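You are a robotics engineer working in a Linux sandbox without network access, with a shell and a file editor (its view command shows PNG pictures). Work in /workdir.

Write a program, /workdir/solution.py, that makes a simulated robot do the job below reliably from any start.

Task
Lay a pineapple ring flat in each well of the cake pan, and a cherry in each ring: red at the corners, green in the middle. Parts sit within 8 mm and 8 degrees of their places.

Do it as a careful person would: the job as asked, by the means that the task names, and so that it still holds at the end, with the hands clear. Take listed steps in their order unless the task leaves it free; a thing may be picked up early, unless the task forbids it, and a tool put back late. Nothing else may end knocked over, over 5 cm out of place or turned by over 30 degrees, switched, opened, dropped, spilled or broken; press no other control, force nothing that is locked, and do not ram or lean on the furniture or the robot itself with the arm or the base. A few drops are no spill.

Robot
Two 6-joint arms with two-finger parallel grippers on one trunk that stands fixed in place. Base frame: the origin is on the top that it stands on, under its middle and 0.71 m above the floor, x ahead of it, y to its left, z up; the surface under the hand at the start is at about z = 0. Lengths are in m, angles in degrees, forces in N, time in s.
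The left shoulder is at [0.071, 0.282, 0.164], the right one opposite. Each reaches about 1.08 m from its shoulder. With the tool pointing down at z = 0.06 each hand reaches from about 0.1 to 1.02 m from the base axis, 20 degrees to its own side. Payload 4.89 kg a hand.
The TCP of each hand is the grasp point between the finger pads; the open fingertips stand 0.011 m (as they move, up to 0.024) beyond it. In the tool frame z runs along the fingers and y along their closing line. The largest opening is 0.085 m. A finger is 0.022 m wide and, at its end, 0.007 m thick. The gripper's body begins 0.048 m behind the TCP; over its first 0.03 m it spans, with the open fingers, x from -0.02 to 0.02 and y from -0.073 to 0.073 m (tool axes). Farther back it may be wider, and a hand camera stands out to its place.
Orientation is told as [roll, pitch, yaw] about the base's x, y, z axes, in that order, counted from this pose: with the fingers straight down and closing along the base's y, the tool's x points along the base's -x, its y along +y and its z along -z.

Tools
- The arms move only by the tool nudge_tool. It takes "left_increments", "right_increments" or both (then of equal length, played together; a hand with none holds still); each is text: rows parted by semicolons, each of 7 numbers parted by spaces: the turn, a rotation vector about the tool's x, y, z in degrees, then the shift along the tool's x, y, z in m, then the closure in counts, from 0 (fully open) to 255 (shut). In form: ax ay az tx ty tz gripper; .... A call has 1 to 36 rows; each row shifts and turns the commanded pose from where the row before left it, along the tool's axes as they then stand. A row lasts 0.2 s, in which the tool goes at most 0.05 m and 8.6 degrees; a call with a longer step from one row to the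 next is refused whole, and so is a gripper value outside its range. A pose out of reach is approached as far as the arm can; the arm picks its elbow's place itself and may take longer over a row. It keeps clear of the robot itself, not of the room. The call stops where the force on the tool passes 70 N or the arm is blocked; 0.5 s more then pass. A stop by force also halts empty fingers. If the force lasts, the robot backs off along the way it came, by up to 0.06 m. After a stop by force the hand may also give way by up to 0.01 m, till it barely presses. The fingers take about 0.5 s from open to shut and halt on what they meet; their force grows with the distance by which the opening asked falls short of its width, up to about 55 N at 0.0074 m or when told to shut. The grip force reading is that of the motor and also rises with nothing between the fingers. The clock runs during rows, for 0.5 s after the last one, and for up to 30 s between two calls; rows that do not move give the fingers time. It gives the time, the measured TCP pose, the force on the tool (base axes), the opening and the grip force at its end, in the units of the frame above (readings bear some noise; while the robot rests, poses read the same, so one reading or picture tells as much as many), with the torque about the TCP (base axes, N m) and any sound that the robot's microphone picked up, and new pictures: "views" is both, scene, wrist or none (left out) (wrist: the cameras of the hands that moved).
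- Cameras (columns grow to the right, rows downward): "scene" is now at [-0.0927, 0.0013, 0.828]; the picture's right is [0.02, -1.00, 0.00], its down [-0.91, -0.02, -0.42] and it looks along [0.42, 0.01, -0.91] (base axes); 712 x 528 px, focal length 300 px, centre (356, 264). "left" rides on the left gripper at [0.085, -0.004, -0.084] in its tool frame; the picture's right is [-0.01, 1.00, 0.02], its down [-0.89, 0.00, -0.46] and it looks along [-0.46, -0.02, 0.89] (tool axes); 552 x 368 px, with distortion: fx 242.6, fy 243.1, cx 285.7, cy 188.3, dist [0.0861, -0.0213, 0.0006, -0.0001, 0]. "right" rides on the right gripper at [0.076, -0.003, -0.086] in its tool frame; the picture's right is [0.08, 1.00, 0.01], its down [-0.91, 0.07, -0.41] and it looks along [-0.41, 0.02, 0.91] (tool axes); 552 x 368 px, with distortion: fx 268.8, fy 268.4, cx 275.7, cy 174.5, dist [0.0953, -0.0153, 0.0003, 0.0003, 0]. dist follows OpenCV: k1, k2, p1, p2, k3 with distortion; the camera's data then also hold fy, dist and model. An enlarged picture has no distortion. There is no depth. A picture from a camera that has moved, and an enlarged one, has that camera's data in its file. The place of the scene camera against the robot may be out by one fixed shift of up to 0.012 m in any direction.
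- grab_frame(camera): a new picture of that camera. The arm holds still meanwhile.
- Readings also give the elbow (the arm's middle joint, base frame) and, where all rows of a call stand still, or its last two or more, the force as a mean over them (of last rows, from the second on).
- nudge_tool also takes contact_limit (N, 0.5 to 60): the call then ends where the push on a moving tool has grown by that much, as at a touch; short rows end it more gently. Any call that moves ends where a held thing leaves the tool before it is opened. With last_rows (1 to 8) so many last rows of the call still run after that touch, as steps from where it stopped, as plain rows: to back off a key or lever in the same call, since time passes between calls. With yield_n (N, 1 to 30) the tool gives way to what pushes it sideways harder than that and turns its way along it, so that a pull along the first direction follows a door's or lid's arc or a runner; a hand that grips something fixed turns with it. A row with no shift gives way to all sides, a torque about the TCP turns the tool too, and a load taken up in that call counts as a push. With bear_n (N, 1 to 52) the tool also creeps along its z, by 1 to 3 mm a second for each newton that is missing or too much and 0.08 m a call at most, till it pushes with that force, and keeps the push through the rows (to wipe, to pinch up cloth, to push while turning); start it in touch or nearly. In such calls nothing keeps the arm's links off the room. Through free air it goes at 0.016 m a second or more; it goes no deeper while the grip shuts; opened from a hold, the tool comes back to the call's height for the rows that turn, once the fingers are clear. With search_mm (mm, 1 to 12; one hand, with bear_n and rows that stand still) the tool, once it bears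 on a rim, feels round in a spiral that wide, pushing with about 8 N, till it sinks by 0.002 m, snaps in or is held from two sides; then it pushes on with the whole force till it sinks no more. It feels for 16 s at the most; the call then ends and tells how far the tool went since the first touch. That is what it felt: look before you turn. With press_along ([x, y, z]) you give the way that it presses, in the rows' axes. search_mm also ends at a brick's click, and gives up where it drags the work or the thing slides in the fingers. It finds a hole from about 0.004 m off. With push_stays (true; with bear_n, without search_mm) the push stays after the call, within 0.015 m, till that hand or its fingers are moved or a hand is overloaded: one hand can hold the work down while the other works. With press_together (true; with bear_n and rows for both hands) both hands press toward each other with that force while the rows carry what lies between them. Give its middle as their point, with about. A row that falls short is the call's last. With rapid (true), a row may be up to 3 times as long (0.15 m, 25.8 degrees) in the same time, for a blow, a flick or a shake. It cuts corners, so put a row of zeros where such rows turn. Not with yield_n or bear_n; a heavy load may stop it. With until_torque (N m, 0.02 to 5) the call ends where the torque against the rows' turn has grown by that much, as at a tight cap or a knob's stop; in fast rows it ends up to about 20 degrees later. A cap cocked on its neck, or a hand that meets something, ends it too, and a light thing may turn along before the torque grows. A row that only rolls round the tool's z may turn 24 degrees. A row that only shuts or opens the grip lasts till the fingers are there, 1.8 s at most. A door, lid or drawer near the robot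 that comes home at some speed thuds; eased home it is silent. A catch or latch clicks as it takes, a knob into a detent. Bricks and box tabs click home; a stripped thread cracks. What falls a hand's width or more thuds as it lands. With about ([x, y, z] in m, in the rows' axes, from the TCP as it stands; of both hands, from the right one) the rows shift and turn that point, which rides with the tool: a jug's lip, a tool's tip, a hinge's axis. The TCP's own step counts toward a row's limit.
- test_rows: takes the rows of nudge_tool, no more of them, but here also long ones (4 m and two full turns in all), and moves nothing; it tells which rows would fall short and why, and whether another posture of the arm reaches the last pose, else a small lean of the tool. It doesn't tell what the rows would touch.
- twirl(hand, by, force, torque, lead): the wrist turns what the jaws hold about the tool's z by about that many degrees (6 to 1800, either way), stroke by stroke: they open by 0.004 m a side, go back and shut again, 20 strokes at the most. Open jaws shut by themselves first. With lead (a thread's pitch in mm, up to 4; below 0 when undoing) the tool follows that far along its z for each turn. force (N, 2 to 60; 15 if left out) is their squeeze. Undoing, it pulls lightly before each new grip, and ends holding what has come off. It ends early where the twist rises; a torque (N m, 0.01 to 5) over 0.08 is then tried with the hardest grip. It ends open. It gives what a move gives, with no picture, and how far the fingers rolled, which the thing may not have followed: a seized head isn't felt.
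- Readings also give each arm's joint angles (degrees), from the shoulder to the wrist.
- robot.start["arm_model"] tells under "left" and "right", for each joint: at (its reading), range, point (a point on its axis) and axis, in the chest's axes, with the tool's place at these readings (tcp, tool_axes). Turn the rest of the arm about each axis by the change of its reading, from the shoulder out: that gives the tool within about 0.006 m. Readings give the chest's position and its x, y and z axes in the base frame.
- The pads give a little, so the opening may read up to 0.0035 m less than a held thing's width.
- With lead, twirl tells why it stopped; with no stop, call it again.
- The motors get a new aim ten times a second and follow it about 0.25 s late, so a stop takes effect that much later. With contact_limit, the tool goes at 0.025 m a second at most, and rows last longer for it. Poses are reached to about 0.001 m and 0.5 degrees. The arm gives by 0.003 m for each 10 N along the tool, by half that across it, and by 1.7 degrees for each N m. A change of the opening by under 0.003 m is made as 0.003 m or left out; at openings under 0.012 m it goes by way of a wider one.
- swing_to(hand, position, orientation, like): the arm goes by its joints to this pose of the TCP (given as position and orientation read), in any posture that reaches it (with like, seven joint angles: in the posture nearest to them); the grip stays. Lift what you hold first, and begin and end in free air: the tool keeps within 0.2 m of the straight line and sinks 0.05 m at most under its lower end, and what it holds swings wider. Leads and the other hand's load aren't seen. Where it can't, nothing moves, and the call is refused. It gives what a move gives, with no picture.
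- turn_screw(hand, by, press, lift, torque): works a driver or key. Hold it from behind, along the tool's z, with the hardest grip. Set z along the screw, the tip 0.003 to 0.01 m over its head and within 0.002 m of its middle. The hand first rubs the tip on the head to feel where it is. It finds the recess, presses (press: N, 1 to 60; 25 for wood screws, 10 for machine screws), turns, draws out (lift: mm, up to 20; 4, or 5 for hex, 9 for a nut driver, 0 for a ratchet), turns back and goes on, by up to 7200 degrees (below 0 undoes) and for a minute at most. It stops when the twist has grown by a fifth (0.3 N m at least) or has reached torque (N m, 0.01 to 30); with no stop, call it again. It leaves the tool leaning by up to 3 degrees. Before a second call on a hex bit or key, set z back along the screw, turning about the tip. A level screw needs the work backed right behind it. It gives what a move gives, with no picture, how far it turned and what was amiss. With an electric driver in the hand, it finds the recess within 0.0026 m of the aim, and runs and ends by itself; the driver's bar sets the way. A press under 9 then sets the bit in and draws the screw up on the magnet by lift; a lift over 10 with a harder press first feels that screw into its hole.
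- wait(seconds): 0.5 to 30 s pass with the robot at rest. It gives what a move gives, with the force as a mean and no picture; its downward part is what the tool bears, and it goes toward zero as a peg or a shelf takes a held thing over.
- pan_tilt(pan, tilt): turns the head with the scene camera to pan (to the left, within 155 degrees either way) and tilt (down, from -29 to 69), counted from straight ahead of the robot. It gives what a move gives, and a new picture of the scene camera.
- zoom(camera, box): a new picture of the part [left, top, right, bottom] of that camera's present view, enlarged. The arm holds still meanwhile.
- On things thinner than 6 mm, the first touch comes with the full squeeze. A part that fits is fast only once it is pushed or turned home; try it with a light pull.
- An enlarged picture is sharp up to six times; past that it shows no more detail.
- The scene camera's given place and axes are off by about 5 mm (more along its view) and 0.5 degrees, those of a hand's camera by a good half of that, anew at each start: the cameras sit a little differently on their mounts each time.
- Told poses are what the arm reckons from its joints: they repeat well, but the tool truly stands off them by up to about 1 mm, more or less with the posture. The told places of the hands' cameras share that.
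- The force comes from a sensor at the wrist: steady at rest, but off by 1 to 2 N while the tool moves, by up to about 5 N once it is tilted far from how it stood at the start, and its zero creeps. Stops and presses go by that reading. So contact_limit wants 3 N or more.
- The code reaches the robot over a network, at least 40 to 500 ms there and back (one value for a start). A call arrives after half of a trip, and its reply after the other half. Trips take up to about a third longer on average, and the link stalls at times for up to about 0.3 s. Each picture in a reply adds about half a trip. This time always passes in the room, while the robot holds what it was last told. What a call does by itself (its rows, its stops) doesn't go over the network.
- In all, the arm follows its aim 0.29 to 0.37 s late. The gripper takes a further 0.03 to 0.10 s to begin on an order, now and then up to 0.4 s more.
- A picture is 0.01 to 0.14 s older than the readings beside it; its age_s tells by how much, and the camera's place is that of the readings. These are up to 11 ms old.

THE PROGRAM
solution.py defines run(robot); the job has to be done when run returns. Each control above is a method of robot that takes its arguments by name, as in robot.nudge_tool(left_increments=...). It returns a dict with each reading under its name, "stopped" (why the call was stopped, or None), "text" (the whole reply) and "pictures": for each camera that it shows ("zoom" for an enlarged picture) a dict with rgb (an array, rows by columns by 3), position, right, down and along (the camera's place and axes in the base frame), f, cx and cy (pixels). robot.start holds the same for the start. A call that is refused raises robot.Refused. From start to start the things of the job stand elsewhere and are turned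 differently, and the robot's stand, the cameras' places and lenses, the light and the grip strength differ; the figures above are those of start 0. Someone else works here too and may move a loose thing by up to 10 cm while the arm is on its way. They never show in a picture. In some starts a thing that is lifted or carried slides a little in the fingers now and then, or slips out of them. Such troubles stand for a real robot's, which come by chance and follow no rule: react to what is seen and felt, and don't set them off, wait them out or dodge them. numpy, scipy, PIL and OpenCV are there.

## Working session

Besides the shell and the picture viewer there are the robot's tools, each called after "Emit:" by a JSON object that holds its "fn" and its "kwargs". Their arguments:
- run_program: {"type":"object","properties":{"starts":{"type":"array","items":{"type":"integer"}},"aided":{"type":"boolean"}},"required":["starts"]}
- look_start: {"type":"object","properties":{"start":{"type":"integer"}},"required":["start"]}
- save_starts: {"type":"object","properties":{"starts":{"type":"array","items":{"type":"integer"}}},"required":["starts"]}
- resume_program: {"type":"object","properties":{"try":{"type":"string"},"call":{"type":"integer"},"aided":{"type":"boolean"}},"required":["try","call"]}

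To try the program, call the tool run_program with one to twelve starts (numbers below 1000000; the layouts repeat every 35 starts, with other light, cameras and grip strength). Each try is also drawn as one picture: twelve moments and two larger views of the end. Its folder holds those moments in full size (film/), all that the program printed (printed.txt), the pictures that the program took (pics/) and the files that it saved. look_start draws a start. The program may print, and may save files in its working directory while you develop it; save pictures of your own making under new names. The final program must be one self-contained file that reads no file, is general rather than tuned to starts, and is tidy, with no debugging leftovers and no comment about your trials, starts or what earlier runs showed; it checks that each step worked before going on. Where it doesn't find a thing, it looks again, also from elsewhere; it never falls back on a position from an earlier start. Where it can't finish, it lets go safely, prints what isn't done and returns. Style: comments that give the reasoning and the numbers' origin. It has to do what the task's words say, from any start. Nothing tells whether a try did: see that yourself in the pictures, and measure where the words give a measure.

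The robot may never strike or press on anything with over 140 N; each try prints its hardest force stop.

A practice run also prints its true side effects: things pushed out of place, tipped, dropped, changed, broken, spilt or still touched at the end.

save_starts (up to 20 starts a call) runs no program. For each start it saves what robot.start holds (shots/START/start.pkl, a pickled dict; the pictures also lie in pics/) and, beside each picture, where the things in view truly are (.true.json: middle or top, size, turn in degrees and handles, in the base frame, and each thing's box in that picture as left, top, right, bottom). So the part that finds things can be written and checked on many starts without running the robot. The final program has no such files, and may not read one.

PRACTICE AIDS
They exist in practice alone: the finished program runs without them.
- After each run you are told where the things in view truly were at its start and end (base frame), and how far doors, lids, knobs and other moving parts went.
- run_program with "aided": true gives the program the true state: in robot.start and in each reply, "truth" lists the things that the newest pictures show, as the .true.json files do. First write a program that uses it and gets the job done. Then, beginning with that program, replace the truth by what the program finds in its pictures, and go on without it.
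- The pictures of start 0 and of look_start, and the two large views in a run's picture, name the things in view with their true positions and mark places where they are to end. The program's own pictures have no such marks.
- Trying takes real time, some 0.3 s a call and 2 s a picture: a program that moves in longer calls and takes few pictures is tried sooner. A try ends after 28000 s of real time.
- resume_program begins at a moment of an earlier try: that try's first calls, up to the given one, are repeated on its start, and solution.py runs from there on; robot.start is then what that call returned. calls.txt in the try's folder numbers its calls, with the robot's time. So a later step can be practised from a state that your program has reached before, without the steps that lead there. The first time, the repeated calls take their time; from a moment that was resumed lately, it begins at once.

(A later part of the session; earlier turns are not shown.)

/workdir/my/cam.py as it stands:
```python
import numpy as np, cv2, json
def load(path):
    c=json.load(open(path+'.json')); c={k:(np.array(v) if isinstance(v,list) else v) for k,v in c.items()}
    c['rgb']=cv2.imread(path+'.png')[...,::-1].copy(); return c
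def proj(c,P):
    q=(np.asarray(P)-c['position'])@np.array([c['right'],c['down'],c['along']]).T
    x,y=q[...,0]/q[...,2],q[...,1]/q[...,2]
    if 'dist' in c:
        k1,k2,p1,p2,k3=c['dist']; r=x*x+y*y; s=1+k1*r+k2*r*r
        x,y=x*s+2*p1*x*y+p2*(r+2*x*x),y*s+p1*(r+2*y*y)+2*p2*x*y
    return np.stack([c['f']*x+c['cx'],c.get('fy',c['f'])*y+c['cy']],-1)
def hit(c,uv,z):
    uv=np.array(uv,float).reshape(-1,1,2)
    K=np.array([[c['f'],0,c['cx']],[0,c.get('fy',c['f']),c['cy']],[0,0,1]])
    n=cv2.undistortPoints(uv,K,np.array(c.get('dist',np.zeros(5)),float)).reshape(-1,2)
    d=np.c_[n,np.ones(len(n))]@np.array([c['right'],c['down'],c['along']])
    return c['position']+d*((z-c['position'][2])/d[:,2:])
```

```bash
cd /workdir; ls runs/007_start0/film | tr '\n' ' '; cd my; python3 -c "
from cam import *
import glob
c=load('../shots/0/pics/000_scene')
print(hit(c,[(480,153),(568,378)],0), hit(c,[(478,395),(497,500)],-0.71))
a=cv2.imread(sorted(glob.glob('../runs/007_start0/film/*'))[5]); print(a.shape)
cv2.imwrite('a.png',cv2.resize(a[:,a.shape[1]//2:],None,fx=1.6,fy=1.6,interpolation=cv2.INTER_CUBIC))
"; python3 -c "
import pickle,re
o=pickle.load(open('../runs/007_start0/reach.pkl','rb')); last=None
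for k,p0,p1,yaw,tilt,t in o:
    m=re.search(r'short: row ([\d, ]+)\(row (\d+): (.*?); short by ([\d.]+)',t)
    key=(k,tilt,yaw) if k=='own' else (k,p0[1],p0[2])
    if key!=last: print(); print(*key,end=': '); last=key
    print('ok' if not m else ('%.3f'%(p1[0]+float(m[4])) if ',' not in m[1] else 'early')+('' if 'robot\'s body' in m[3] else '['+m[3]+']'),end=' ')
"
```

```text
00_0s.png 01_0s.png 02_5s.png 03_5s.png 04_10s.png 05_10s.png 06_15s.png 07_15s.png 08_20s.png 09_20s.png 10_21s.png 11_21s.png [[ 7.53051315e-01 -4.39360706e-01 -1.11022302e-16]
 [-2.11152529e-02 -5.45415687e-01  0.00000000e+00]] [[-0.04270501 -0.57068994 -0.71      ]
 [-0.44053519 -0.58809437 -0.71      ]]
(400, 640, 3)

own 0 0: 0.315 0.261 0.263 0.264 0.248 
own 0 90: 0.315 0.261 0.263 0.264 0.248 
own 0 -90: 0.315 0.261 0.263 0.264 0.248 
own 0 -150: 0.366[joint 6 at its end (1 is at the shoulder)] 0.366[joint 6 at its end (1 is at the shoulder)] 0.366[joint 6 at its end (1 is at the shoulder)] 0.366[joint 6 at its end (1 is at the shoulder)] 0.366[joint 6 at its end (1 is at the shoulder)] 
own 15 0: 0.239 0.219 0.224 0.206 0.179 
own 15 35: 0.261 0.258 0.221 0.210 0.172 
own 15 -35: 0.257 0.226 0.231 0.194 0.176 
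own 15 70: 0.275 0.273 0.245 0.228 0.158[the arm can't take that pose from this posture] 
own 15 -70: 0.292 0.247 0.226 0.198 0.181 
own 30 0: 0.182 0.187 0.200 0.175 ok 
own 30 35: 0.226 0.223 0.212 0.199 ok 
own 30 -35: 0.198 0.186 0.195 0.179 ok 
own 30 70: 0.263 0.261 0.254 0.233 ok 
own 30 -70: 0.258 0.215 0.210 0.188 ok 
own 45 0: 0.153 0.165 0.183 0.154 ok 
own 45 35: 0.186 0.199 0.210 0.192 ok 
own 45 -35: 0.172 0.186 0.179 0.174 ok 
own 45 70: 0.242 0.239 0.262 0.234 ok 
own 45 -70: 0.211 0.214 0.200 0.184 ok 
own -20 -150: 0.383[joint 6 at its end (1 is at the shoulder)] 0.383[joint 6 at its end (1 is at the shoulder)] 0.383[joint 6 at its end (1 is at the shoulder)] 0.383[joint 6 at its end (1 is at the shoulder)] 0.383[joint 6 at its end (1 is at the shoulder)] 
cross 0.15 0.025: ok ok ok 
cross 0.15 0.12: ok ok ok 
cross 0.08 0.025: ok 0.056 0.056 
cross 0.08 0.12: ok 0.017 ok 
cross 0.0 0.025: 0.111 0.110 0.065 
cross 0.0 0.12: 0.080 0.087 0.042 
cross -0.08 0.025: 0.038 0.056 0.055 
cross -0.08 0.12: 0.010 0.017 ok 
cross -0.16 0.025: 0.145[the arm would meet the other arm] 0.146[the arm would meet the other arm] 0.113[the arm would meet the other arm] 
cross -0.16 0.12: 0.142[the arm would meet the other arm] 0.170[the arm would meet the other arm] 0.156[the arm would meet the other arm] 
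cross -0.24 0.025: 0.225[the arm would meet the other arm] 0.262[the arm would meet the other arm] 0.225[the arm would meet the other arm] 
cross -0.24 0.12: 0.243[the arm would meet the other arm] 0.246[the arm would meet the other arm] 0.201[the arm would meet the other arm] 
cross -0.32 0.025: early[the arm would meet the other arm] early[the arm would meet the other arm] early[the arm would meet the other arm] 
cross -0.32 0.12: early[the arm would meet the other arm] early[the arm would meet the other arm] early[the arm would meet the other arm] 
cross -0.4 0.025: early[the arm would meet the other arm] early[the arm would meet the other arm] early[the arm would meet the other arm] 
cross -0.4 0.12: early[the arm would meet the other arm] early[the arm would meet the other arm] early[the arm would meet the other arm] 
```

View /workdir/my/a.png

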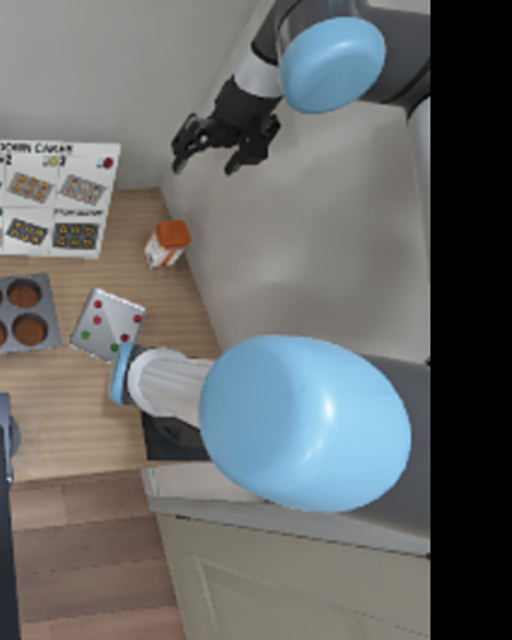

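```bash
cd /workdir
cat > my/p1_motion.py <<'E'
"""Pineapple rings and cherries into the six wells of a cake pan.

Lengths are in m, angles in degrees, forces in N. A pose is (x, y, z, yaw, lean): the hand is turned
by yaw about the vertical and leans about its closing line, so that the pads always stay upright.
"""
import itertools

import cv2
import numpy as np
from scipy import ndimage
from scipy.optimize import least_squares
from scipy.spatial.transform import Rotation

UP = np.array([0.0, 0.0, 1.0])

# Links of an arm, from robot.start["arm_model"]: upper arm, forearm, the hand's sideways offset from
# the first axis, the link between the wrist's axes, and from the wrist's centre to the TCP.
UPPER_ARM, FOREARM, SIDE_OFFSET, WRIST_LINK, HAND = 0.425, 0.392, 0.134, 0.100, 0.242
# The opening as read at 0 counts, and its change for each count.
WIDEST, PER_COUNT = 0.0852, 0.000334
PAD_HALF, PAD_THICK = 0.011, 0.007


class Trouble(Exception):
    """A step did not work; the job looks again and decides anew."""


def frames(poses):
    """The tool's axes (as columns) for one pose or many."""
    turn = Rotation.from_euler("ZY", np.asarray(poses, float)[..., 3:5], degrees=True)
    return turn.as_matrix() * [-1, 1, -1]


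def raised(pose, by):
    return np.asarray(pose, float) + [0, 0, by, 0, 0]


def tip_reach(opening):
    """How far the fingertips stand beyond the TCP: they swing on 57.5 mm links, 11 mm open, 24 mm shut."""
    return np.sqrt(0.0575 ** 2 - (opening / 2 - 0.0055) ** 2) - 0.033


class Arm:
    """One arm: its commanded pose and opening, its latest readings, and its moves."""

    def __init__(self, robot, name):
        self.robot, self.name, self.reply = robot, name, robot.start
        self.base = np.add(robot.start["arm_model"][name]["point"][0], robot.start["chest position"])
        self.side = np.sign(self.base[1])
        self.counts = 0
        self.mount_error = np.zeros(6)
        self.pose = np.zeros(5)
        self.take_measured_pose()

    def read(self, what):
        return np.array(self.reply[f"{self.name}_{what}"], float)

    @property
    def opening(self):
        return WIDEST - PER_COUNT * self.counts

    def measured_axes(self):
        return Rotation.from_euler("xyz", self.read("orientation"), degrees=True).as_matrix() * [-1, 1, -1]

    def take_measured_pose(self):
        _, lean, yaw = self.read("orientation")
        yaw += 360 * round((self.pose[3] - yaw) / 360)
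        self.pose = np.r_[self.read("position"), yaw, lean]
        self.axes = self.measured_axes()

    def rows(self, poses):
        """Text for nudge_tool that leads from the commanded pose through these poses."""
        rows, position, axes = [], self.pose[:3], self.axes
        for pose in poses:
            turn = Rotation.from_matrix(axes.T @ frames(pose)).as_rotvec(degrees=True)
            shift = axes.T @ (pose[:3] - position)
            rows.append(" ".join(f"{v:.6f}" for v in (*turn, *shift)) + f" {self.counts}")
            position, axes = pose[:3], frames(pose)
        return "; ".join(rows)

    def steps(self, way, stride=0.04, turn=8.0):
        """Cut a way into rows, with a short one at each corner so that nothing is jerked."""
        poses, start = [], self.pose
        for end in np.asarray(way, float):
            change = end - start
            size = max(np.linalg.norm(change[:3]) / stride, np.linalg.norm(change[3:]) / turn)
            if size > 1e-3:
                shares = np.r_[0.4, np.ones(int(np.ceil(size - 0.8))), 0.4]
                poses += [start + change * share for share in np.cumsum(shares) / shares.sum()]
            start = end
        return poses

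    def note(self, reply, goal):
        """Keep track of the commanded pose, from which the next rows count."""
        self.reply = reply
        self.pose, self.axes = np.array(goal, float), frames(goal)
        askew = np.degrees(Rotation.from_matrix(self.axes.T @ self.measured_axes()).magnitude())
        # The arm settles within 1 mm and 0.5 degrees; a larger miss means that the command was cut short.
        if askew > 0.6:
            self.take_measured_pose()
        elif reply["stopped"] or np.linalg.norm(self.read("position") - self.pose[:3]) > 0.001:
            self.pose[:3] = self.read("position")

    def move(self, way, stride=0.04, opening=None, look=False, **options):
        """Follow a way. Returns why the call stopped early, or None."""
        if opening is not None:
            self.counts = int(np.clip(round((WIDEST - opening) / PER_COUNT), 0, 255))
        poses = self.steps(way, stride)
        # Rows at rest let the arm, which lags 0.37 s, settle before the picture.
        poses += [poses[-1] if poses else self.pose] * 2
        while poses:
            part, poses = poses[:36], poses[36:]
            views = "wrist" if look and not poses else "none"
            reply = self.robot.nudge_tool(**{f"{self.name}_increments": self.rows(part)}, views=views, **options)
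            self.note(reply, part[-1])
            if reply["stopped"]:
                return reply["stopped"]
        return None

    def can_follow(self, way):
        """Ask the robot whether the arm gets along this way without meeting itself."""
        poses = self.steps(way, stride=0.3, turn=80)[:36]
        if not poses:
            return True
        try:
            return "fall short" not in self.robot.test_rows(**{f"{self.name}_increments": self.rows(poses)})["text"]
        except self.robot.Refused:
            return False


def move_together(arms, ways, views="none"):
    """Both arms follow their ways in the same calls."""
    steps = [arm.steps(way) for arm, way in zip(arms, ways)]
    count = max(map(len, steps)) + 2
    steps = [poses + [np.array(way[-1], float)] * (count - len(poses)) for poses, way in zip(steps, ways)]
    for first in range(0, count, 36):
        parts = [poses[first:first + 36] for poses in steps]
        rows = {f"{arm.name}_increments": arm.rows(part) for arm, part in zip(arms, parts)}
        reply = arms[0].robot.nudge_tool(**rows, views=views if first + 36 >= count else "none")
        for arm, part in zip(arms, parts):
            arm.note(reply, part[-1])
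        if reply["stopped"]:
            raise Trouble(reply["stopped"])
    return reply
E
cat my/p1_motion.py > solution.py; cat >> solution.py <<'E'
import pickle
def run(robot):
    log=[('start',None,dict(robot.start))]
    arms=[Arm(robot,'left'),Arm(robot,'right')]
    S=[(0.47,0.26,0.35,0,0),(0.47,0.16,0.35,0,0),(0.40,0.21,0.35,0,0),(0.32,0.16,0.38,0,35),(0.32,0.26,0.38,0,35)]
    for i,p in enumerate(S):
        ways=[([np.r_[a.pose[:2],0.35,a.pose[3:]]] if i==0 else [])+[np.array(p)*[1,a.side,1,1,1]] for a in arms]
        r=move_together(arms,ways,'both' if i==1 else 'wrist'); log.append(('survey',None,dict(r)))
    T=[]
    for _,_,r in log:
        t=r['truth']; T+=t['things'] if isinstance(t,dict) else t
    pan=[t for t in T if 'pan' in t['name']][0]
    park=lambda a:np.array([0.46,0.22*a.side,0.55,0,0])
    move_together(arms,[[park(a)] for a in arms])
    x,y,_=pan['centre']
    for a in arms:
        for z,yaw in ((0.17,-130),(0.17,-40),(0.17,50),(0.10,0)):
            p=np.array([max(x,0.29),y,z,yaw*a.side,0])
            way=[p] if yaw!=-130 else [np.r_[p[:2],0.35,p[3:]*0.5],p]
            if yaw==-130: print(robot.test_rows(**{a.name+'_increments':a.rows(way)})['text'])
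            s=a.move(way,look=True); log.append(('cal',a.name,dict(a.reply)))
            if s or np.abs(a.read('position')-p[:3]).max()>0.0006: print(a.name,s,a.read('position')-p[:3],a.read('orientation'))
        a.move([np.r_[p[:2],0.35,0,0],park(a)])
    pickle.dump(log,open('log.pkl','wb'))
E
```

```text
(no output)
```

Emit:
{"fn": "run_program", "kwargs": {"starts": [0,3,7,9,19,25,29,2], "aided": true}}

```text
start 0: the program ran to its end; ended at 56 s after 18 calls; force stops 0; side effects: none; picture: runs/008_start0/film.png
truly, at the start (base frame, m): grey cake pan middle [0.281, 0.027, 0.016], turned -83.0 degrees; pineapple ring middle [0.216, 0.424, 0.01], turned 95.0 degrees; pineapple ring middle [0.224, 0.33, 0.01], turned 142.0 degrees; pineapple ring middle [0.3, 0.431, 0.01], turned -171.0 degrees; pineapple ring middle [0.308, 0.338, 0.01], turned -124.0 degrees; pineapple ring middle [0.383, 0.439, 0.01], turned -77.0 degrees; pineapple ring middle [0.392, 0.345, 0.01], turned -30.0 degrees; red cherry middle [0.284, -0.345, 0.013], turned -78.0 degrees; green cherry middle [0.239, -0.212, 0.013], turned -114.0 degrees; red cherry middle [0.28, -0.245, 0.013], turned -29.0 degrees; red cherry middle [0.323, -0.251, 0.013], turned 83.0 degrees; green cherry middle [0.208, -0.28, 0.013], turned 21.0 degrees; red cherry middle [0.234, -0.307, 0.013], turned -95.0 degrees; lid middle [0.542, 0.289, 0.1], turned 101.0 degrees; tea tin middle [0.542, 0.289, 0.052], turned 101.0 degrees; cake leaflet middle [0.566, -0.074, 0.124], turned -92.0 degrees
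truly, at the end (base frame, m): grey cake pan middle [0.281, 0.027, 0.016], turned -83.0 degrees; pineapple ring middle [0.216, 0.424, 0.01], turned 95.0 degrees; pineapple ring middle [0.224, 0.33, 0.01], turned 142.0 degrees; pineapple ring middle [0.3, 0.431, 0.01], turned -171.0 degrees; pineapple ring middle [0.308, 0.338, 0.01], turned -124.0 degrees; pineapple ring middle [0.383, 0.439, 0.01], turned -77.0 degrees; pineapple ring middle [0.392, 0.345, 0.01], turned -30.0 degrees; red cherry middle [0.284, -0.345, 0.013], turned -78.0 degrees; green cherry middle [0.239, -0.212, 0.013], turned -114.0 degrees; red cherry middle [0.28, -0.245, 0.013], turned -29.0 degrees; red cherry middle [0.323, -0.251, 0.013], turned 83.0 degrees; green cherry middle [0.208, -0.28, 0.013], turned 21.0 degrees; red cherry middle [0.234, -0.307, 0.013], turned -95.0 degrees
every row is in reach
left None [ 0.e+00 -1.e-04 -6.e-04] [ -0.2   0.  -40.1]
every row is in reach
right None [-0.0004  0.0008 -0.0001] [-0.2  0.3  0. ]

start 3: the program ran to its end; ended at 64 s after 18 calls; force stops 0; side effects: none; picture: runs/008_start3/film.png
truly, at the start (base frame, m): grey cake pan middle [0.243, -0.016, 0.005], turned -161.0 degrees; pineapple ring middle [0.066, 0.252, 0.001], turned 115.0 degrees; pineapple ring middle [0.103, 0.173, 0.001], turned 162.0 degrees; pineapple ring middle [0.141, 0.287, 0.001], turned -151.0 degrees; pineapple ring middle [0.178, 0.207, 0.001], turned -104.0 degrees; pineapple ring middle [0.216, 0.322, 0.001], turned -57.0 degrees; pineapple ring middle [0.253, 0.242, 0.001], turned -10.0 degrees; red cherry middle [0.277, -0.333, 0.003], turned 35.0 degrees; green cherry middle [0.203, -0.269, 0.003], turned 137.0 degrees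; red cherry middle [0.306, -0.258, 0.003], turned -68.0 degrees; red cherry middle [0.338, -0.312, 0.003], turned 65.0 degrees; green cherry middle [0.226, -0.348, 0.003], turned 166.0 degrees; red cherry middle [0.244, -0.255, 0.003], turned -159.0 degrees; cake leaflet middle [0.495, 0.102, 0.125], turned -75.0 degrees; lid middle [0.333, -0.447, 0.093], turned 145.0 degrees; small steel tray middle [0.278, -0.292, -0.006], turned -63.0 degrees
truly, at the end (base frame, m): grey cake pan middle [0.243, -0.016, 0.005], turned -161.0 degrees; pineapple ring middle [0.066, 0.252, 0.001], turned 115.0 degrees; pineapple ring middle [0.103, 0.173, 0.001], turned 162.0 degrees; pineapple ring middle [0.141, 0.287, 0.001], turned -151.0 degrees; pineapple ring middle [0.178, 0.207, 0.001], turned -104.0 degrees; pineapple ring middle [0.216, 0.322, 0.001], turned -57.0 degrees; pineapple ring middle [0.253, 0.242, 0.001], turned -10.0 degrees; red cherry middle [0.277, -0.333, 0.003], turned 35.0 degrees; green cherry middle [0.203, -0.269, 0.003], turned 137.0 degrees; red cherry middle [0.306, -0.258, 0.003], turned -68.0 degrees; red cherry middle [0.338, -0.312, 0.003], turned 65.0 degrees; green cherry middle [0.226, -0.348, 0.003], turned 166.0 degrees; red cherry middle [0.244, -0.255, 0.003], turned -159.0 degrees
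every row is in reach
left None [ 0.     -0.0003 -0.0007] [  0.1   0.1 -40. ]
every row is in reach
right None [ 0.0001  0.0008 -0.0003] [ -0.2   0.1 -50. ]
right None [ 0.0002  0.0007 -0.0002] [-0.1  0.  -0.2]

start 7: the program ran to its end; ended at 61 s after 18 calls; force stops 0; side effects: none; picture: runs/008_start7/film.png
truly, at the start (base frame, m): grey cake pan middle [0.301, 0.001, 0.012], turned 175.0 degrees; pineapple ring middle [0.196, 0.445, 0.007], turned 105.0 degrees; pineapple ring middle [0.224, 0.34, 0.007], turned 152.0 degrees; pineapple ring middle [0.288, 0.469, 0.007], turned -161.0 degrees; pineapple ring middle [0.315, 0.364, 0.007], turned -114.0 degrees; pineapple ring middle [0.38, 0.493, 0.007], turned -67.0 degrees; pineapple ring middle [0.407, 0.388, 0.007], turned -20.0 degrees; red cherry middle [0.369, -0.233, 0.01], turned -4.0 degrees; green cherry middle [0.377, -0.297, 0.01], turned 37.0 degrees; red cherry middle [0.298, -0.322, 0.01], turned 15.0 degrees; red cherry middle [0.31, -0.267, 0.01], turned 76.0 degrees; green cherry middle [0.254, -0.277, 0.01], turned 46.0 degrees; red cherry middle [0.258, -0.358, 0.01], turned 80.0 degrees; cake leaflet middle [0.632, -0.029, 0.131], turned -87.0 degrees; large steel tray middle [0.302, 0.416, 0.0], turned -75.0 degrees; tumbler middle [0.585, -0.43, 0.045], turned -112.0 degrees
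truly, at the end (base frame, m): grey cake pan middle [0.301, 0.001, 0.012], turned 175.0 degrees; pineapple ring middle [0.196, 0.445, 0.007], turned 105.0 degrees; pineapple ring middle [0.224, 0.34, 0.007], turned 152.0 degrees; pineapple ring middle [0.288, 0.469, 0.007], turned -161.0 degrees; pineapple ring middle [0.315, 0.364, 0.007], turned -114.0 degrees; pineapple ring middle [0.38, 0.493, 0.007], turned -67.0 degrees; pineapple ring middle [0.407, 0.388, 0.007], turned -20.0 degrees; red cherry middle [0.369, -0.233, 0.01], turned -4.0 degrees; green cherry middle [0.377, -0.297, 0.01], turned 37.0 degrees; red cherry middle [0.298, -0.322, 0.01], turned 15.0 degrees; red cherry middle [0.31, -0.267, 0.01], turned 76.0 degrees; green cherry middle [0.254, -0.277, 0.01], turned 46.0 degrees; red cherry middle [0.258, -0.358, 0.01], turned 80.0 degrees
every row is in reach
left None [ 1.e-04  8.e-04 -1.e-04] [ 1.000e-01  2.000e-01 -1.299e+02]
left None [ 0.0002  0.0007 -0.0003] [  0.2   0.2 -40.1]
left None [ 1.e-04  7.e-04 -6.e-04] [ 0.2  0.  50.2]
left None [ 1.0e-04  1.1e-03 -5.0e-04] [0.2 0.2 0.1]
every row is in reach
right None [-0.0007  0.0001 -0.0005] [ 0.   0.  40.1]
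right None [-0.0007  0.     -0.0002] [ -0.1   0.  -50.1]

start 9: the program ran to its end; ended at 55 s after 18 calls; force stops 0; side effects: none; picture: runs/008_start9/film.png
truly, at the start (base frame, m): grey cake pan middle [0.368, -0.003, 0.012], turned -94.0 degrees; pineapple ring middle [0.209, 0.435, 0.006], turned 73.0 degrees; pineapple ring middle [0.181, 0.342, 0.006], turned 120.0 degrees; pineapple ring middle [0.3, 0.406, 0.006], turned 167.0 degrees; pineapple ring middle [0.272, 0.314, 0.006], turned -146.0 degrees; pineapple ring middle [0.391, 0.378, 0.006], turned -99.0 degrees; pineapple ring middle [0.363, 0.286, 0.006], turned -52.0 degrees; red cherry middle [0.405, -0.329, 0.01], turned -173.0 degrees; green cherry middle [0.286, -0.281, 0.01], turned -66.0 degrees; red cherry middle [0.337, -0.344, 0.01], turned 20.0 degrees; red cherry middle [0.365, -0.373, 0.01], turned 177.0 degrees; green cherry middle [0.251, -0.306, 0.01], turned -145.0 degrees; red cherry middle [0.343, -0.309, 0.01], turned 171.0 degrees; lid middle [0.533, 0.306, 0.094], turned 122.0 degrees; spice jar middle [0.533, 0.306, 0.048], turned 122.0 degrees; tumbler middle [0.546, -0.317, 0.044], turned -69.0 degrees
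truly, at the end (base frame, m): grey cake pan middle [0.368, -0.003, 0.012], turned -94.0 degrees; pineapple ring middle [0.209, 0.435, 0.006], turned 73.0 degrees; pineapple ring middle [0.181, 0.342, 0.006], turned 120.0 degrees; pineapple ring middle [0.3, 0.406, 0.006], turned 167.0 degrees; pineapple ring middle [0.272, 0.314, 0.006], turned -146.0 degrees; pineapple ring middle [0.391, 0.378, 0.006], turned -99.0 degrees; pineapple ring middle [0.363, 0.286, 0.006], turned -52.0 degrees; red cherry middle [0.405, -0.329, 0.01], turned -173.0 degrees; green cherry middle [0.286, -0.281, 0.01], turned -66.0 degrees; red cherry middle [0.337, -0.344, 0.01], turned 20.0 degrees; red cherry middle [0.365, -0.373, 0.01], turned 177.0 degrees; green cherry middle [0.251, -0.306, 0.01], turned -145.0 degrees; red cherry middle [0.343, -0.309, 0.01], turned 171.0 degrees
every row is in reach
left None [-0.0003  0.     -0.0006] [   0.     0.  -130.2]
left None [-0.0002  0.0001 -0.0008] [  0.1   0.  -39.9]
left None [-1.e-04  0.e+00 -9.e-04] [ 0.2  0.  50. ]
left None [ 1.e-04  1.e-04 -9.e-04] [0.2 0.2 0.1]
every row is in reach
right None [-0.0005  0.0002 -0.0007] [ 0.1  0.  40.1]
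right None [-0.0004  0.0002 -0.0009] [  0.1   0.  -49.8]

start 19: the program ran to its end; ended at 57 s after 18 calls; force stops 0; side effects: none; picture: runs/008_start19/film.png
truly, at the start (base frame, m): grey cake pan middle [0.262, -0.075, 0.01], turned 160.0 degrees; pineapple ring middle [0.264, 0.291, 0.004], turned 95.0 degrees; pineapple ring middle [0.272, 0.198, 0.004], turned 142.0 degrees; pineapple ring middle [0.355, 0.299, 0.004], turned -171.0 degrees; pineapple ring middle [0.364, 0.206, 0.004], turned -124.0 degrees; pineapple ring middle [0.447, 0.306, 0.004], turned -77.0 degrees; pineapple ring middle [0.456, 0.214, 0.004], turned -30.0 degrees; red cherry middle [0.202, -0.387, 0.007], turned -164.0 degrees; green cherry middle [0.289, -0.455, 0.007], turned -43.0 degrees; red cherry middle [0.209, -0.471, 0.007], turned 95.0 degrees; red cherry middle [0.329, -0.43, 0.007], turned 67.0 degrees; green cherry middle [0.237, -0.386, 0.007], turned 178.0 degrees; red cherry middle [0.335, -0.373, 0.007], turned -123.0 degrees; tumbler middle [0.379, -0.602, 0.041], turned 9.0 degrees; cake leaflet middle [0.636, -0.117, 0.132], turned -92.0 degrees; small steel tray middle [0.273, -0.418, -0.003], turned -72.0 degrees
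truly, at the end (base frame, m): grey cake pan middle [0.262, -0.075, 0.01], turned 160.0 degrees; pineapple ring middle [0.264, 0.291, 0.004], turned 95.0 degrees; pineapple ring middle [0.272, 0.198, 0.004], turned 142.0 degrees; pineapple ring middle [0.355, 0.299, 0.004], turned -171.0 degrees; pineapple ring middle [0.364, 0.206, 0.004], turned -124.0 degrees; pineapple ring middle [0.447, 0.306, 0.004], turned -77.0 degrees; pineapple ring middle [0.456, 0.214, 0.004], turned -30.0 degrees; red cherry middle [0.202, -0.387, 0.007], turned -164.0 degrees; green cherry middle [0.289, -0.455, 0.007], turned -43.0 degrees; red cherry middle [0.329, -0.43, 0.007], turned 67.0 degrees; green cherry middle [0.237, -0.386, 0.007], turned 178.0 degrees; red cherry middle [0.335, -0.373, 0.007], turned -123.0 degrees
every row is in reach
left None [ 0.     -0.0004 -0.0006] [ 0.1 -0.1 49.8]
left None [ 0.0001 -0.0007 -0.0007] [0.1 0.2 0. ]
every row is in reach
right None [0.0007 0.0002 0.    ] [-0.1 -0.1 -0.2]

start 25: the program ran to its end; ended at 58 s after 18 calls; force stops 0; side effects: none; picture: runs/008_start25/film.png
truly, at the start (base frame, m): grey cake pan middle [0.359, -0.116, 0.014], turned -170.0 degrees; pineapple ring middle [0.146, 0.222, 0.009], turned 120.0 degrees; pineapple ring middle [0.196, 0.134, 0.009], turned 167.0 degrees; pineapple ring middle [0.227, 0.268, 0.009], turned -146.0 degrees; pineapple ring middle [0.277, 0.18, 0.009], turned -99.0 degrees; pineapple ring middle [0.309, 0.315, 0.009], turned -52.0 degrees; pineapple ring middle [0.359, 0.226, 0.009], turned -5.0 degrees; red cherry middle [0.493, -0.395, 0.012], turned 120.0 degrees; green cherry middle [0.605, -0.315, 0.012], turned 35.0 degrees; red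 cherry middle [0.558, -0.28, 0.012], turned 64.0 degrees; red cherry middle [0.547, -0.355, 0.012], turned 132.0 degrees; green cherry middle [0.472, -0.364, 0.012], turned 52.0 degrees; red cherry middle [0.518, -0.33, 0.012], turned 137.0 degrees; lid middle [0.672, -0.458, 0.096], turned 158.0 degrees; cake leaflet middle [0.636, 0.069, 0.134], turned -78.0 degrees; spice jar middle [0.672, -0.458, 0.05], turned 158.0 degrees
truly, at the end (base frame, m): grey cake pan middle [0.359, -0.116, 0.014], turned -170.0 degrees; pineapple ring middle [0.146, 0.222, 0.009], turned 120.0 degrees; pineapple ring middle [0.196, 0.134, 0.009], turned 167.0 degrees; pineapple ring middle [0.227, 0.268, 0.009], turned -146.0 degrees; pineapple ring middle [0.277, 0.18, 0.009], turned -99.0 degrees; pineapple ring middle [0.309, 0.315, 0.009], turned -52.0 degrees; pineapple ring middle [0.359, 0.226, 0.009], turned -5.0 degrees; red cherry middle [0.493, -0.395, 0.012], turned 120.0 degrees; green cherry middle [0.605, -0.315, 0.012], turned 35.0 degrees; red cherry middle [0.558, -0.28, 0.012], turned 64.0 degrees; red cherry middle [0.547, -0.355, 0.012], turned 132.0 degrees; green cherry middle [0.472, -0.364, 0.012], turned 52.0 degrees; red cherry middle [0.518, -0.33, 0.012], turned 137.0 degrees
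every row is in reach
every row is in reach
right None [-1.e-04  2.e-04 -6.e-04] [  0.1   0.2 -50. ]

start 29: the program ran to its end; ended at 61 s after 18 calls; force stops 0; side effects: none; picture: runs/008_start29/film.png
truly, at the start (base frame, m): grey cake pan middle [0.265, -0.03, 0.006], turned -4.0 degrees; pineapple ring middle [0.16, 0.243, 0.001], turned 110.0 degrees; pineapple ring middle [0.189, 0.162, 0.001], turned 157.0 degrees; pineapple ring middle [0.25, 0.275, 0.001], turned -156.0 degrees; pineapple ring middle [0.28, 0.194, 0.001], turned -109.0 degrees; pineapple ring middle [0.341, 0.307, 0.001], turned -62.0 degrees; pineapple ring middle [0.37, 0.227, 0.001], turned -15.0 degrees; red cherry middle [0.221, -0.248, 0.003], turned -52.0 degrees; green cherry middle [0.306, -0.283, 0.003], turned 177.0 degrees; red cherry middle [0.235, -0.316, 0.003], turned -27.0 degrees; red cherry middle [0.265, -0.301, 0.003], turned 34.0 degrees; green cherry middle [0.272, -0.254, 0.003], turned -144.0 degrees; red cherry middle [0.335, -0.249, 0.003], turned -139.0 degrees; lid middle [0.42, -0.262, 0.081], turned 122.0 degrees; cake leaflet middle [0.594, -0.061, 0.124], turned -86.0 degrees; spice jar middle [0.42, -0.262, 0.038], turned 122.0 degrees
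truly, at the end (base frame, m): grey cake pan middle [0.265, -0.03, 0.006], turned -4.0 degrees; pineapple ring middle [0.16, 0.243, 0.001], turned 110.0 degrees; pineapple ring middle [0.189, 0.162, 0.001], turned 157.0 degrees; pineapple ring middle [0.25, 0.275, 0.001], turned -156.0 degrees; pineapple ring middle [0.28, 0.194, 0.001], turned -109.0 degrees; pineapple ring middle [0.341, 0.307, 0.001], turned -62.0 degrees; pineapple ring middle [0.37, 0.227, 0.001], turned -15.0 degrees; red cherry middle [0.221, -0.248, 0.003], turned -52.0 degrees; green cherry middle [0.306, -0.283, 0.003], turned 177.0 degrees; red cherry middle [0.235, -0.316, 0.003], turned -27.0 degrees; red cherry middle [0.265, -0.301, 0.003], turned 34.0 degrees; green cherry middle [0.272, -0.254, 0.003], turned -144.0 degrees; red cherry middle [0.335, -0.249, 0.003], turned -139.0 degrees
every row is in reach
every row is in reach

start 2: the program ran to its end; ended at 57 s after 18 calls; force stops 0; side effects: none; picture: runs/008_start2/film.png
truly, at the start (base frame, m): grey cake pan middle [0.219, -0.085, 0.013], turned 48.0 degrees; pineapple ring middle [0.218, 0.288, 0.008], turned 76.0 degrees; pineapple ring middle [0.197, 0.207, 0.008], turned 123.0 degrees; pineapple ring middle [0.299, 0.267, 0.008], turned 170.0 degrees; pineapple ring middle [0.279, 0.187, 0.008], turned -143.0 degrees; pineapple ring middle [0.38, 0.246, 0.008], turned -96.0 degrees; pineapple ring middle [0.36, 0.166, 0.008], turned -49.0 degrees; red cherry middle [0.237, -0.312, 0.01], turned 117.0 degrees; green cherry middle [0.292, -0.41, 0.01], turned -125.0 degrees; red cherry middle [0.207, -0.343, 0.01], turned 124.0 degrees; red cherry middle [0.271, -0.383, 0.01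], turned 37.0 degrees; green cherry middle [0.303, -0.322, 0.01], turned -57.0 degrees; red cherry middle [0.332, -0.352, 0.01], turned 22.0 degrees; cake leaflet middle [0.507, -0.105, 0.126], turned -102.0 degrees; lid middle [0.614, 0.263, 0.093], turned 149.0 degrees; tea tin middle [0.614, 0.263, 0.048], turned 149.0 degrees
truly, at the end (base frame, m): grey cake pan middle [0.219, -0.085, 0.013], turned 48.0 degrees; pineapple ring middle [0.218, 0.288, 0.008], turned 76.0 degrees; pineapple ring middle [0.197, 0.207, 0.008], turned 123.0 degrees; pineapple ring middle [0.299, 0.267, 0.008], turned 170.0 degrees; pineapple ring middle [0.279, 0.187, 0.008], turned -143.0 degrees; pineapple ring middle [0.38, 0.246, 0.008], turned -96.0 degrees; pineapple ring middle [0.36, 0.166, 0.008], turned -49.0 degrees; red cherry middle [0.237, -0.312, 0.01], turned 117.0 degrees; green cherry middle [0.292, -0.41, 0.01], turned -125.0 degrees; red cherry middle [0.207, -0.343, 0.01], turned 124.0 degrees; red cherry middle [0.271, -0.383, 0.01], turned 37.0 degrees; green cherry middle [0.303, -0.322, 0.01], turned -57.0 degrees; red cherry middle [0.332, -0.352, 0.01], turned 22.0 degrees
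truly, parts that move: microwave time dial turns from 0 (shut) to 330 (open) degrees: 0 at the start, 0 to 0 on the way, 0 at the end; microwave start button slides from 0 (shut) to 2 (open) mm: -0 at the start, -0 to -0 on the way, -0 at the end
every row is in reach
left None [-0.0003 -0.0002 -0.0008] [ 0.1  0.  50.2]
left None [ 0.     -0.0007 -0.0001] [0.3 0.2 0.1]
every row is in reach
right None [-0.0004  0.0002 -0.0007] [ -0.3   0.  129.9]
right None [-0.0005  0.0002 -0.001 ] [-0.1 -0.2 40.1]
right None [-0.0005  0.      0.001 ] [  0.    0.1 -49.9]
```

```bash
cd /workdir; cat > my/data.py <<'E'
import pickle,glob,json,numpy as np,cv2
def logs(pattern='008'):
    for f in sorted(glob.glob(f'/workdir/runs/{pattern}_start*/log.pkl'),key=lambda f:int(f.split('start')[1].split('/')[0])):
        yield int(f.split('start')[1].split('/')[0]),pickle.load(open(f,'rb'))
def truth(log):
    T={}
    for _,_,r in log:
        t=r.get('truth') or []
        for a in (t['things'] if isinstance(t,dict) else t): T[a['name'],tuple(a['centre'])]=a
    return list(T.values())
def grid(a,cols,path='/workdir/my/a.png',scale=1):
    a=[np.ascontiguousarray(np.clip(i if i.ndim==3 else np.dstack([i]*3),0,255).astype(np.uint8)) for i in a]
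    H=max(i.shape[0] for i in a);W=max(i.shape[1] for i in a)
    a=[np.pad(i,((0,H-i.shape[0]),(0,W-i.shape[1]),(0,0))) for i in a]
    while len(a)%cols: a.append(a[0]*0)
    g=np.vstack([np.hstack(a[i:i+cols]) for i in range(0,len(a),cols)])[...,::-1]
    cv2.imwrite(path,cv2.resize(g,None,fx=scale,fy=scale,interpolation=cv2.INTER_AREA if scale<1 else cv2.INTER_CUBIC))
E
cd my; python3 -c "
from data import *
a=[]
for s,l in logs():
    if s in (0,9,25,29): a+=[l[i][2]['pictures'][h]['rgb'] for i,h in ((1,'right'),(4,'right'),(5,'left'),(7,'left'),(13,'right'))]
grid(a,5,scale=0.58)"
```

```text
(no output)
```

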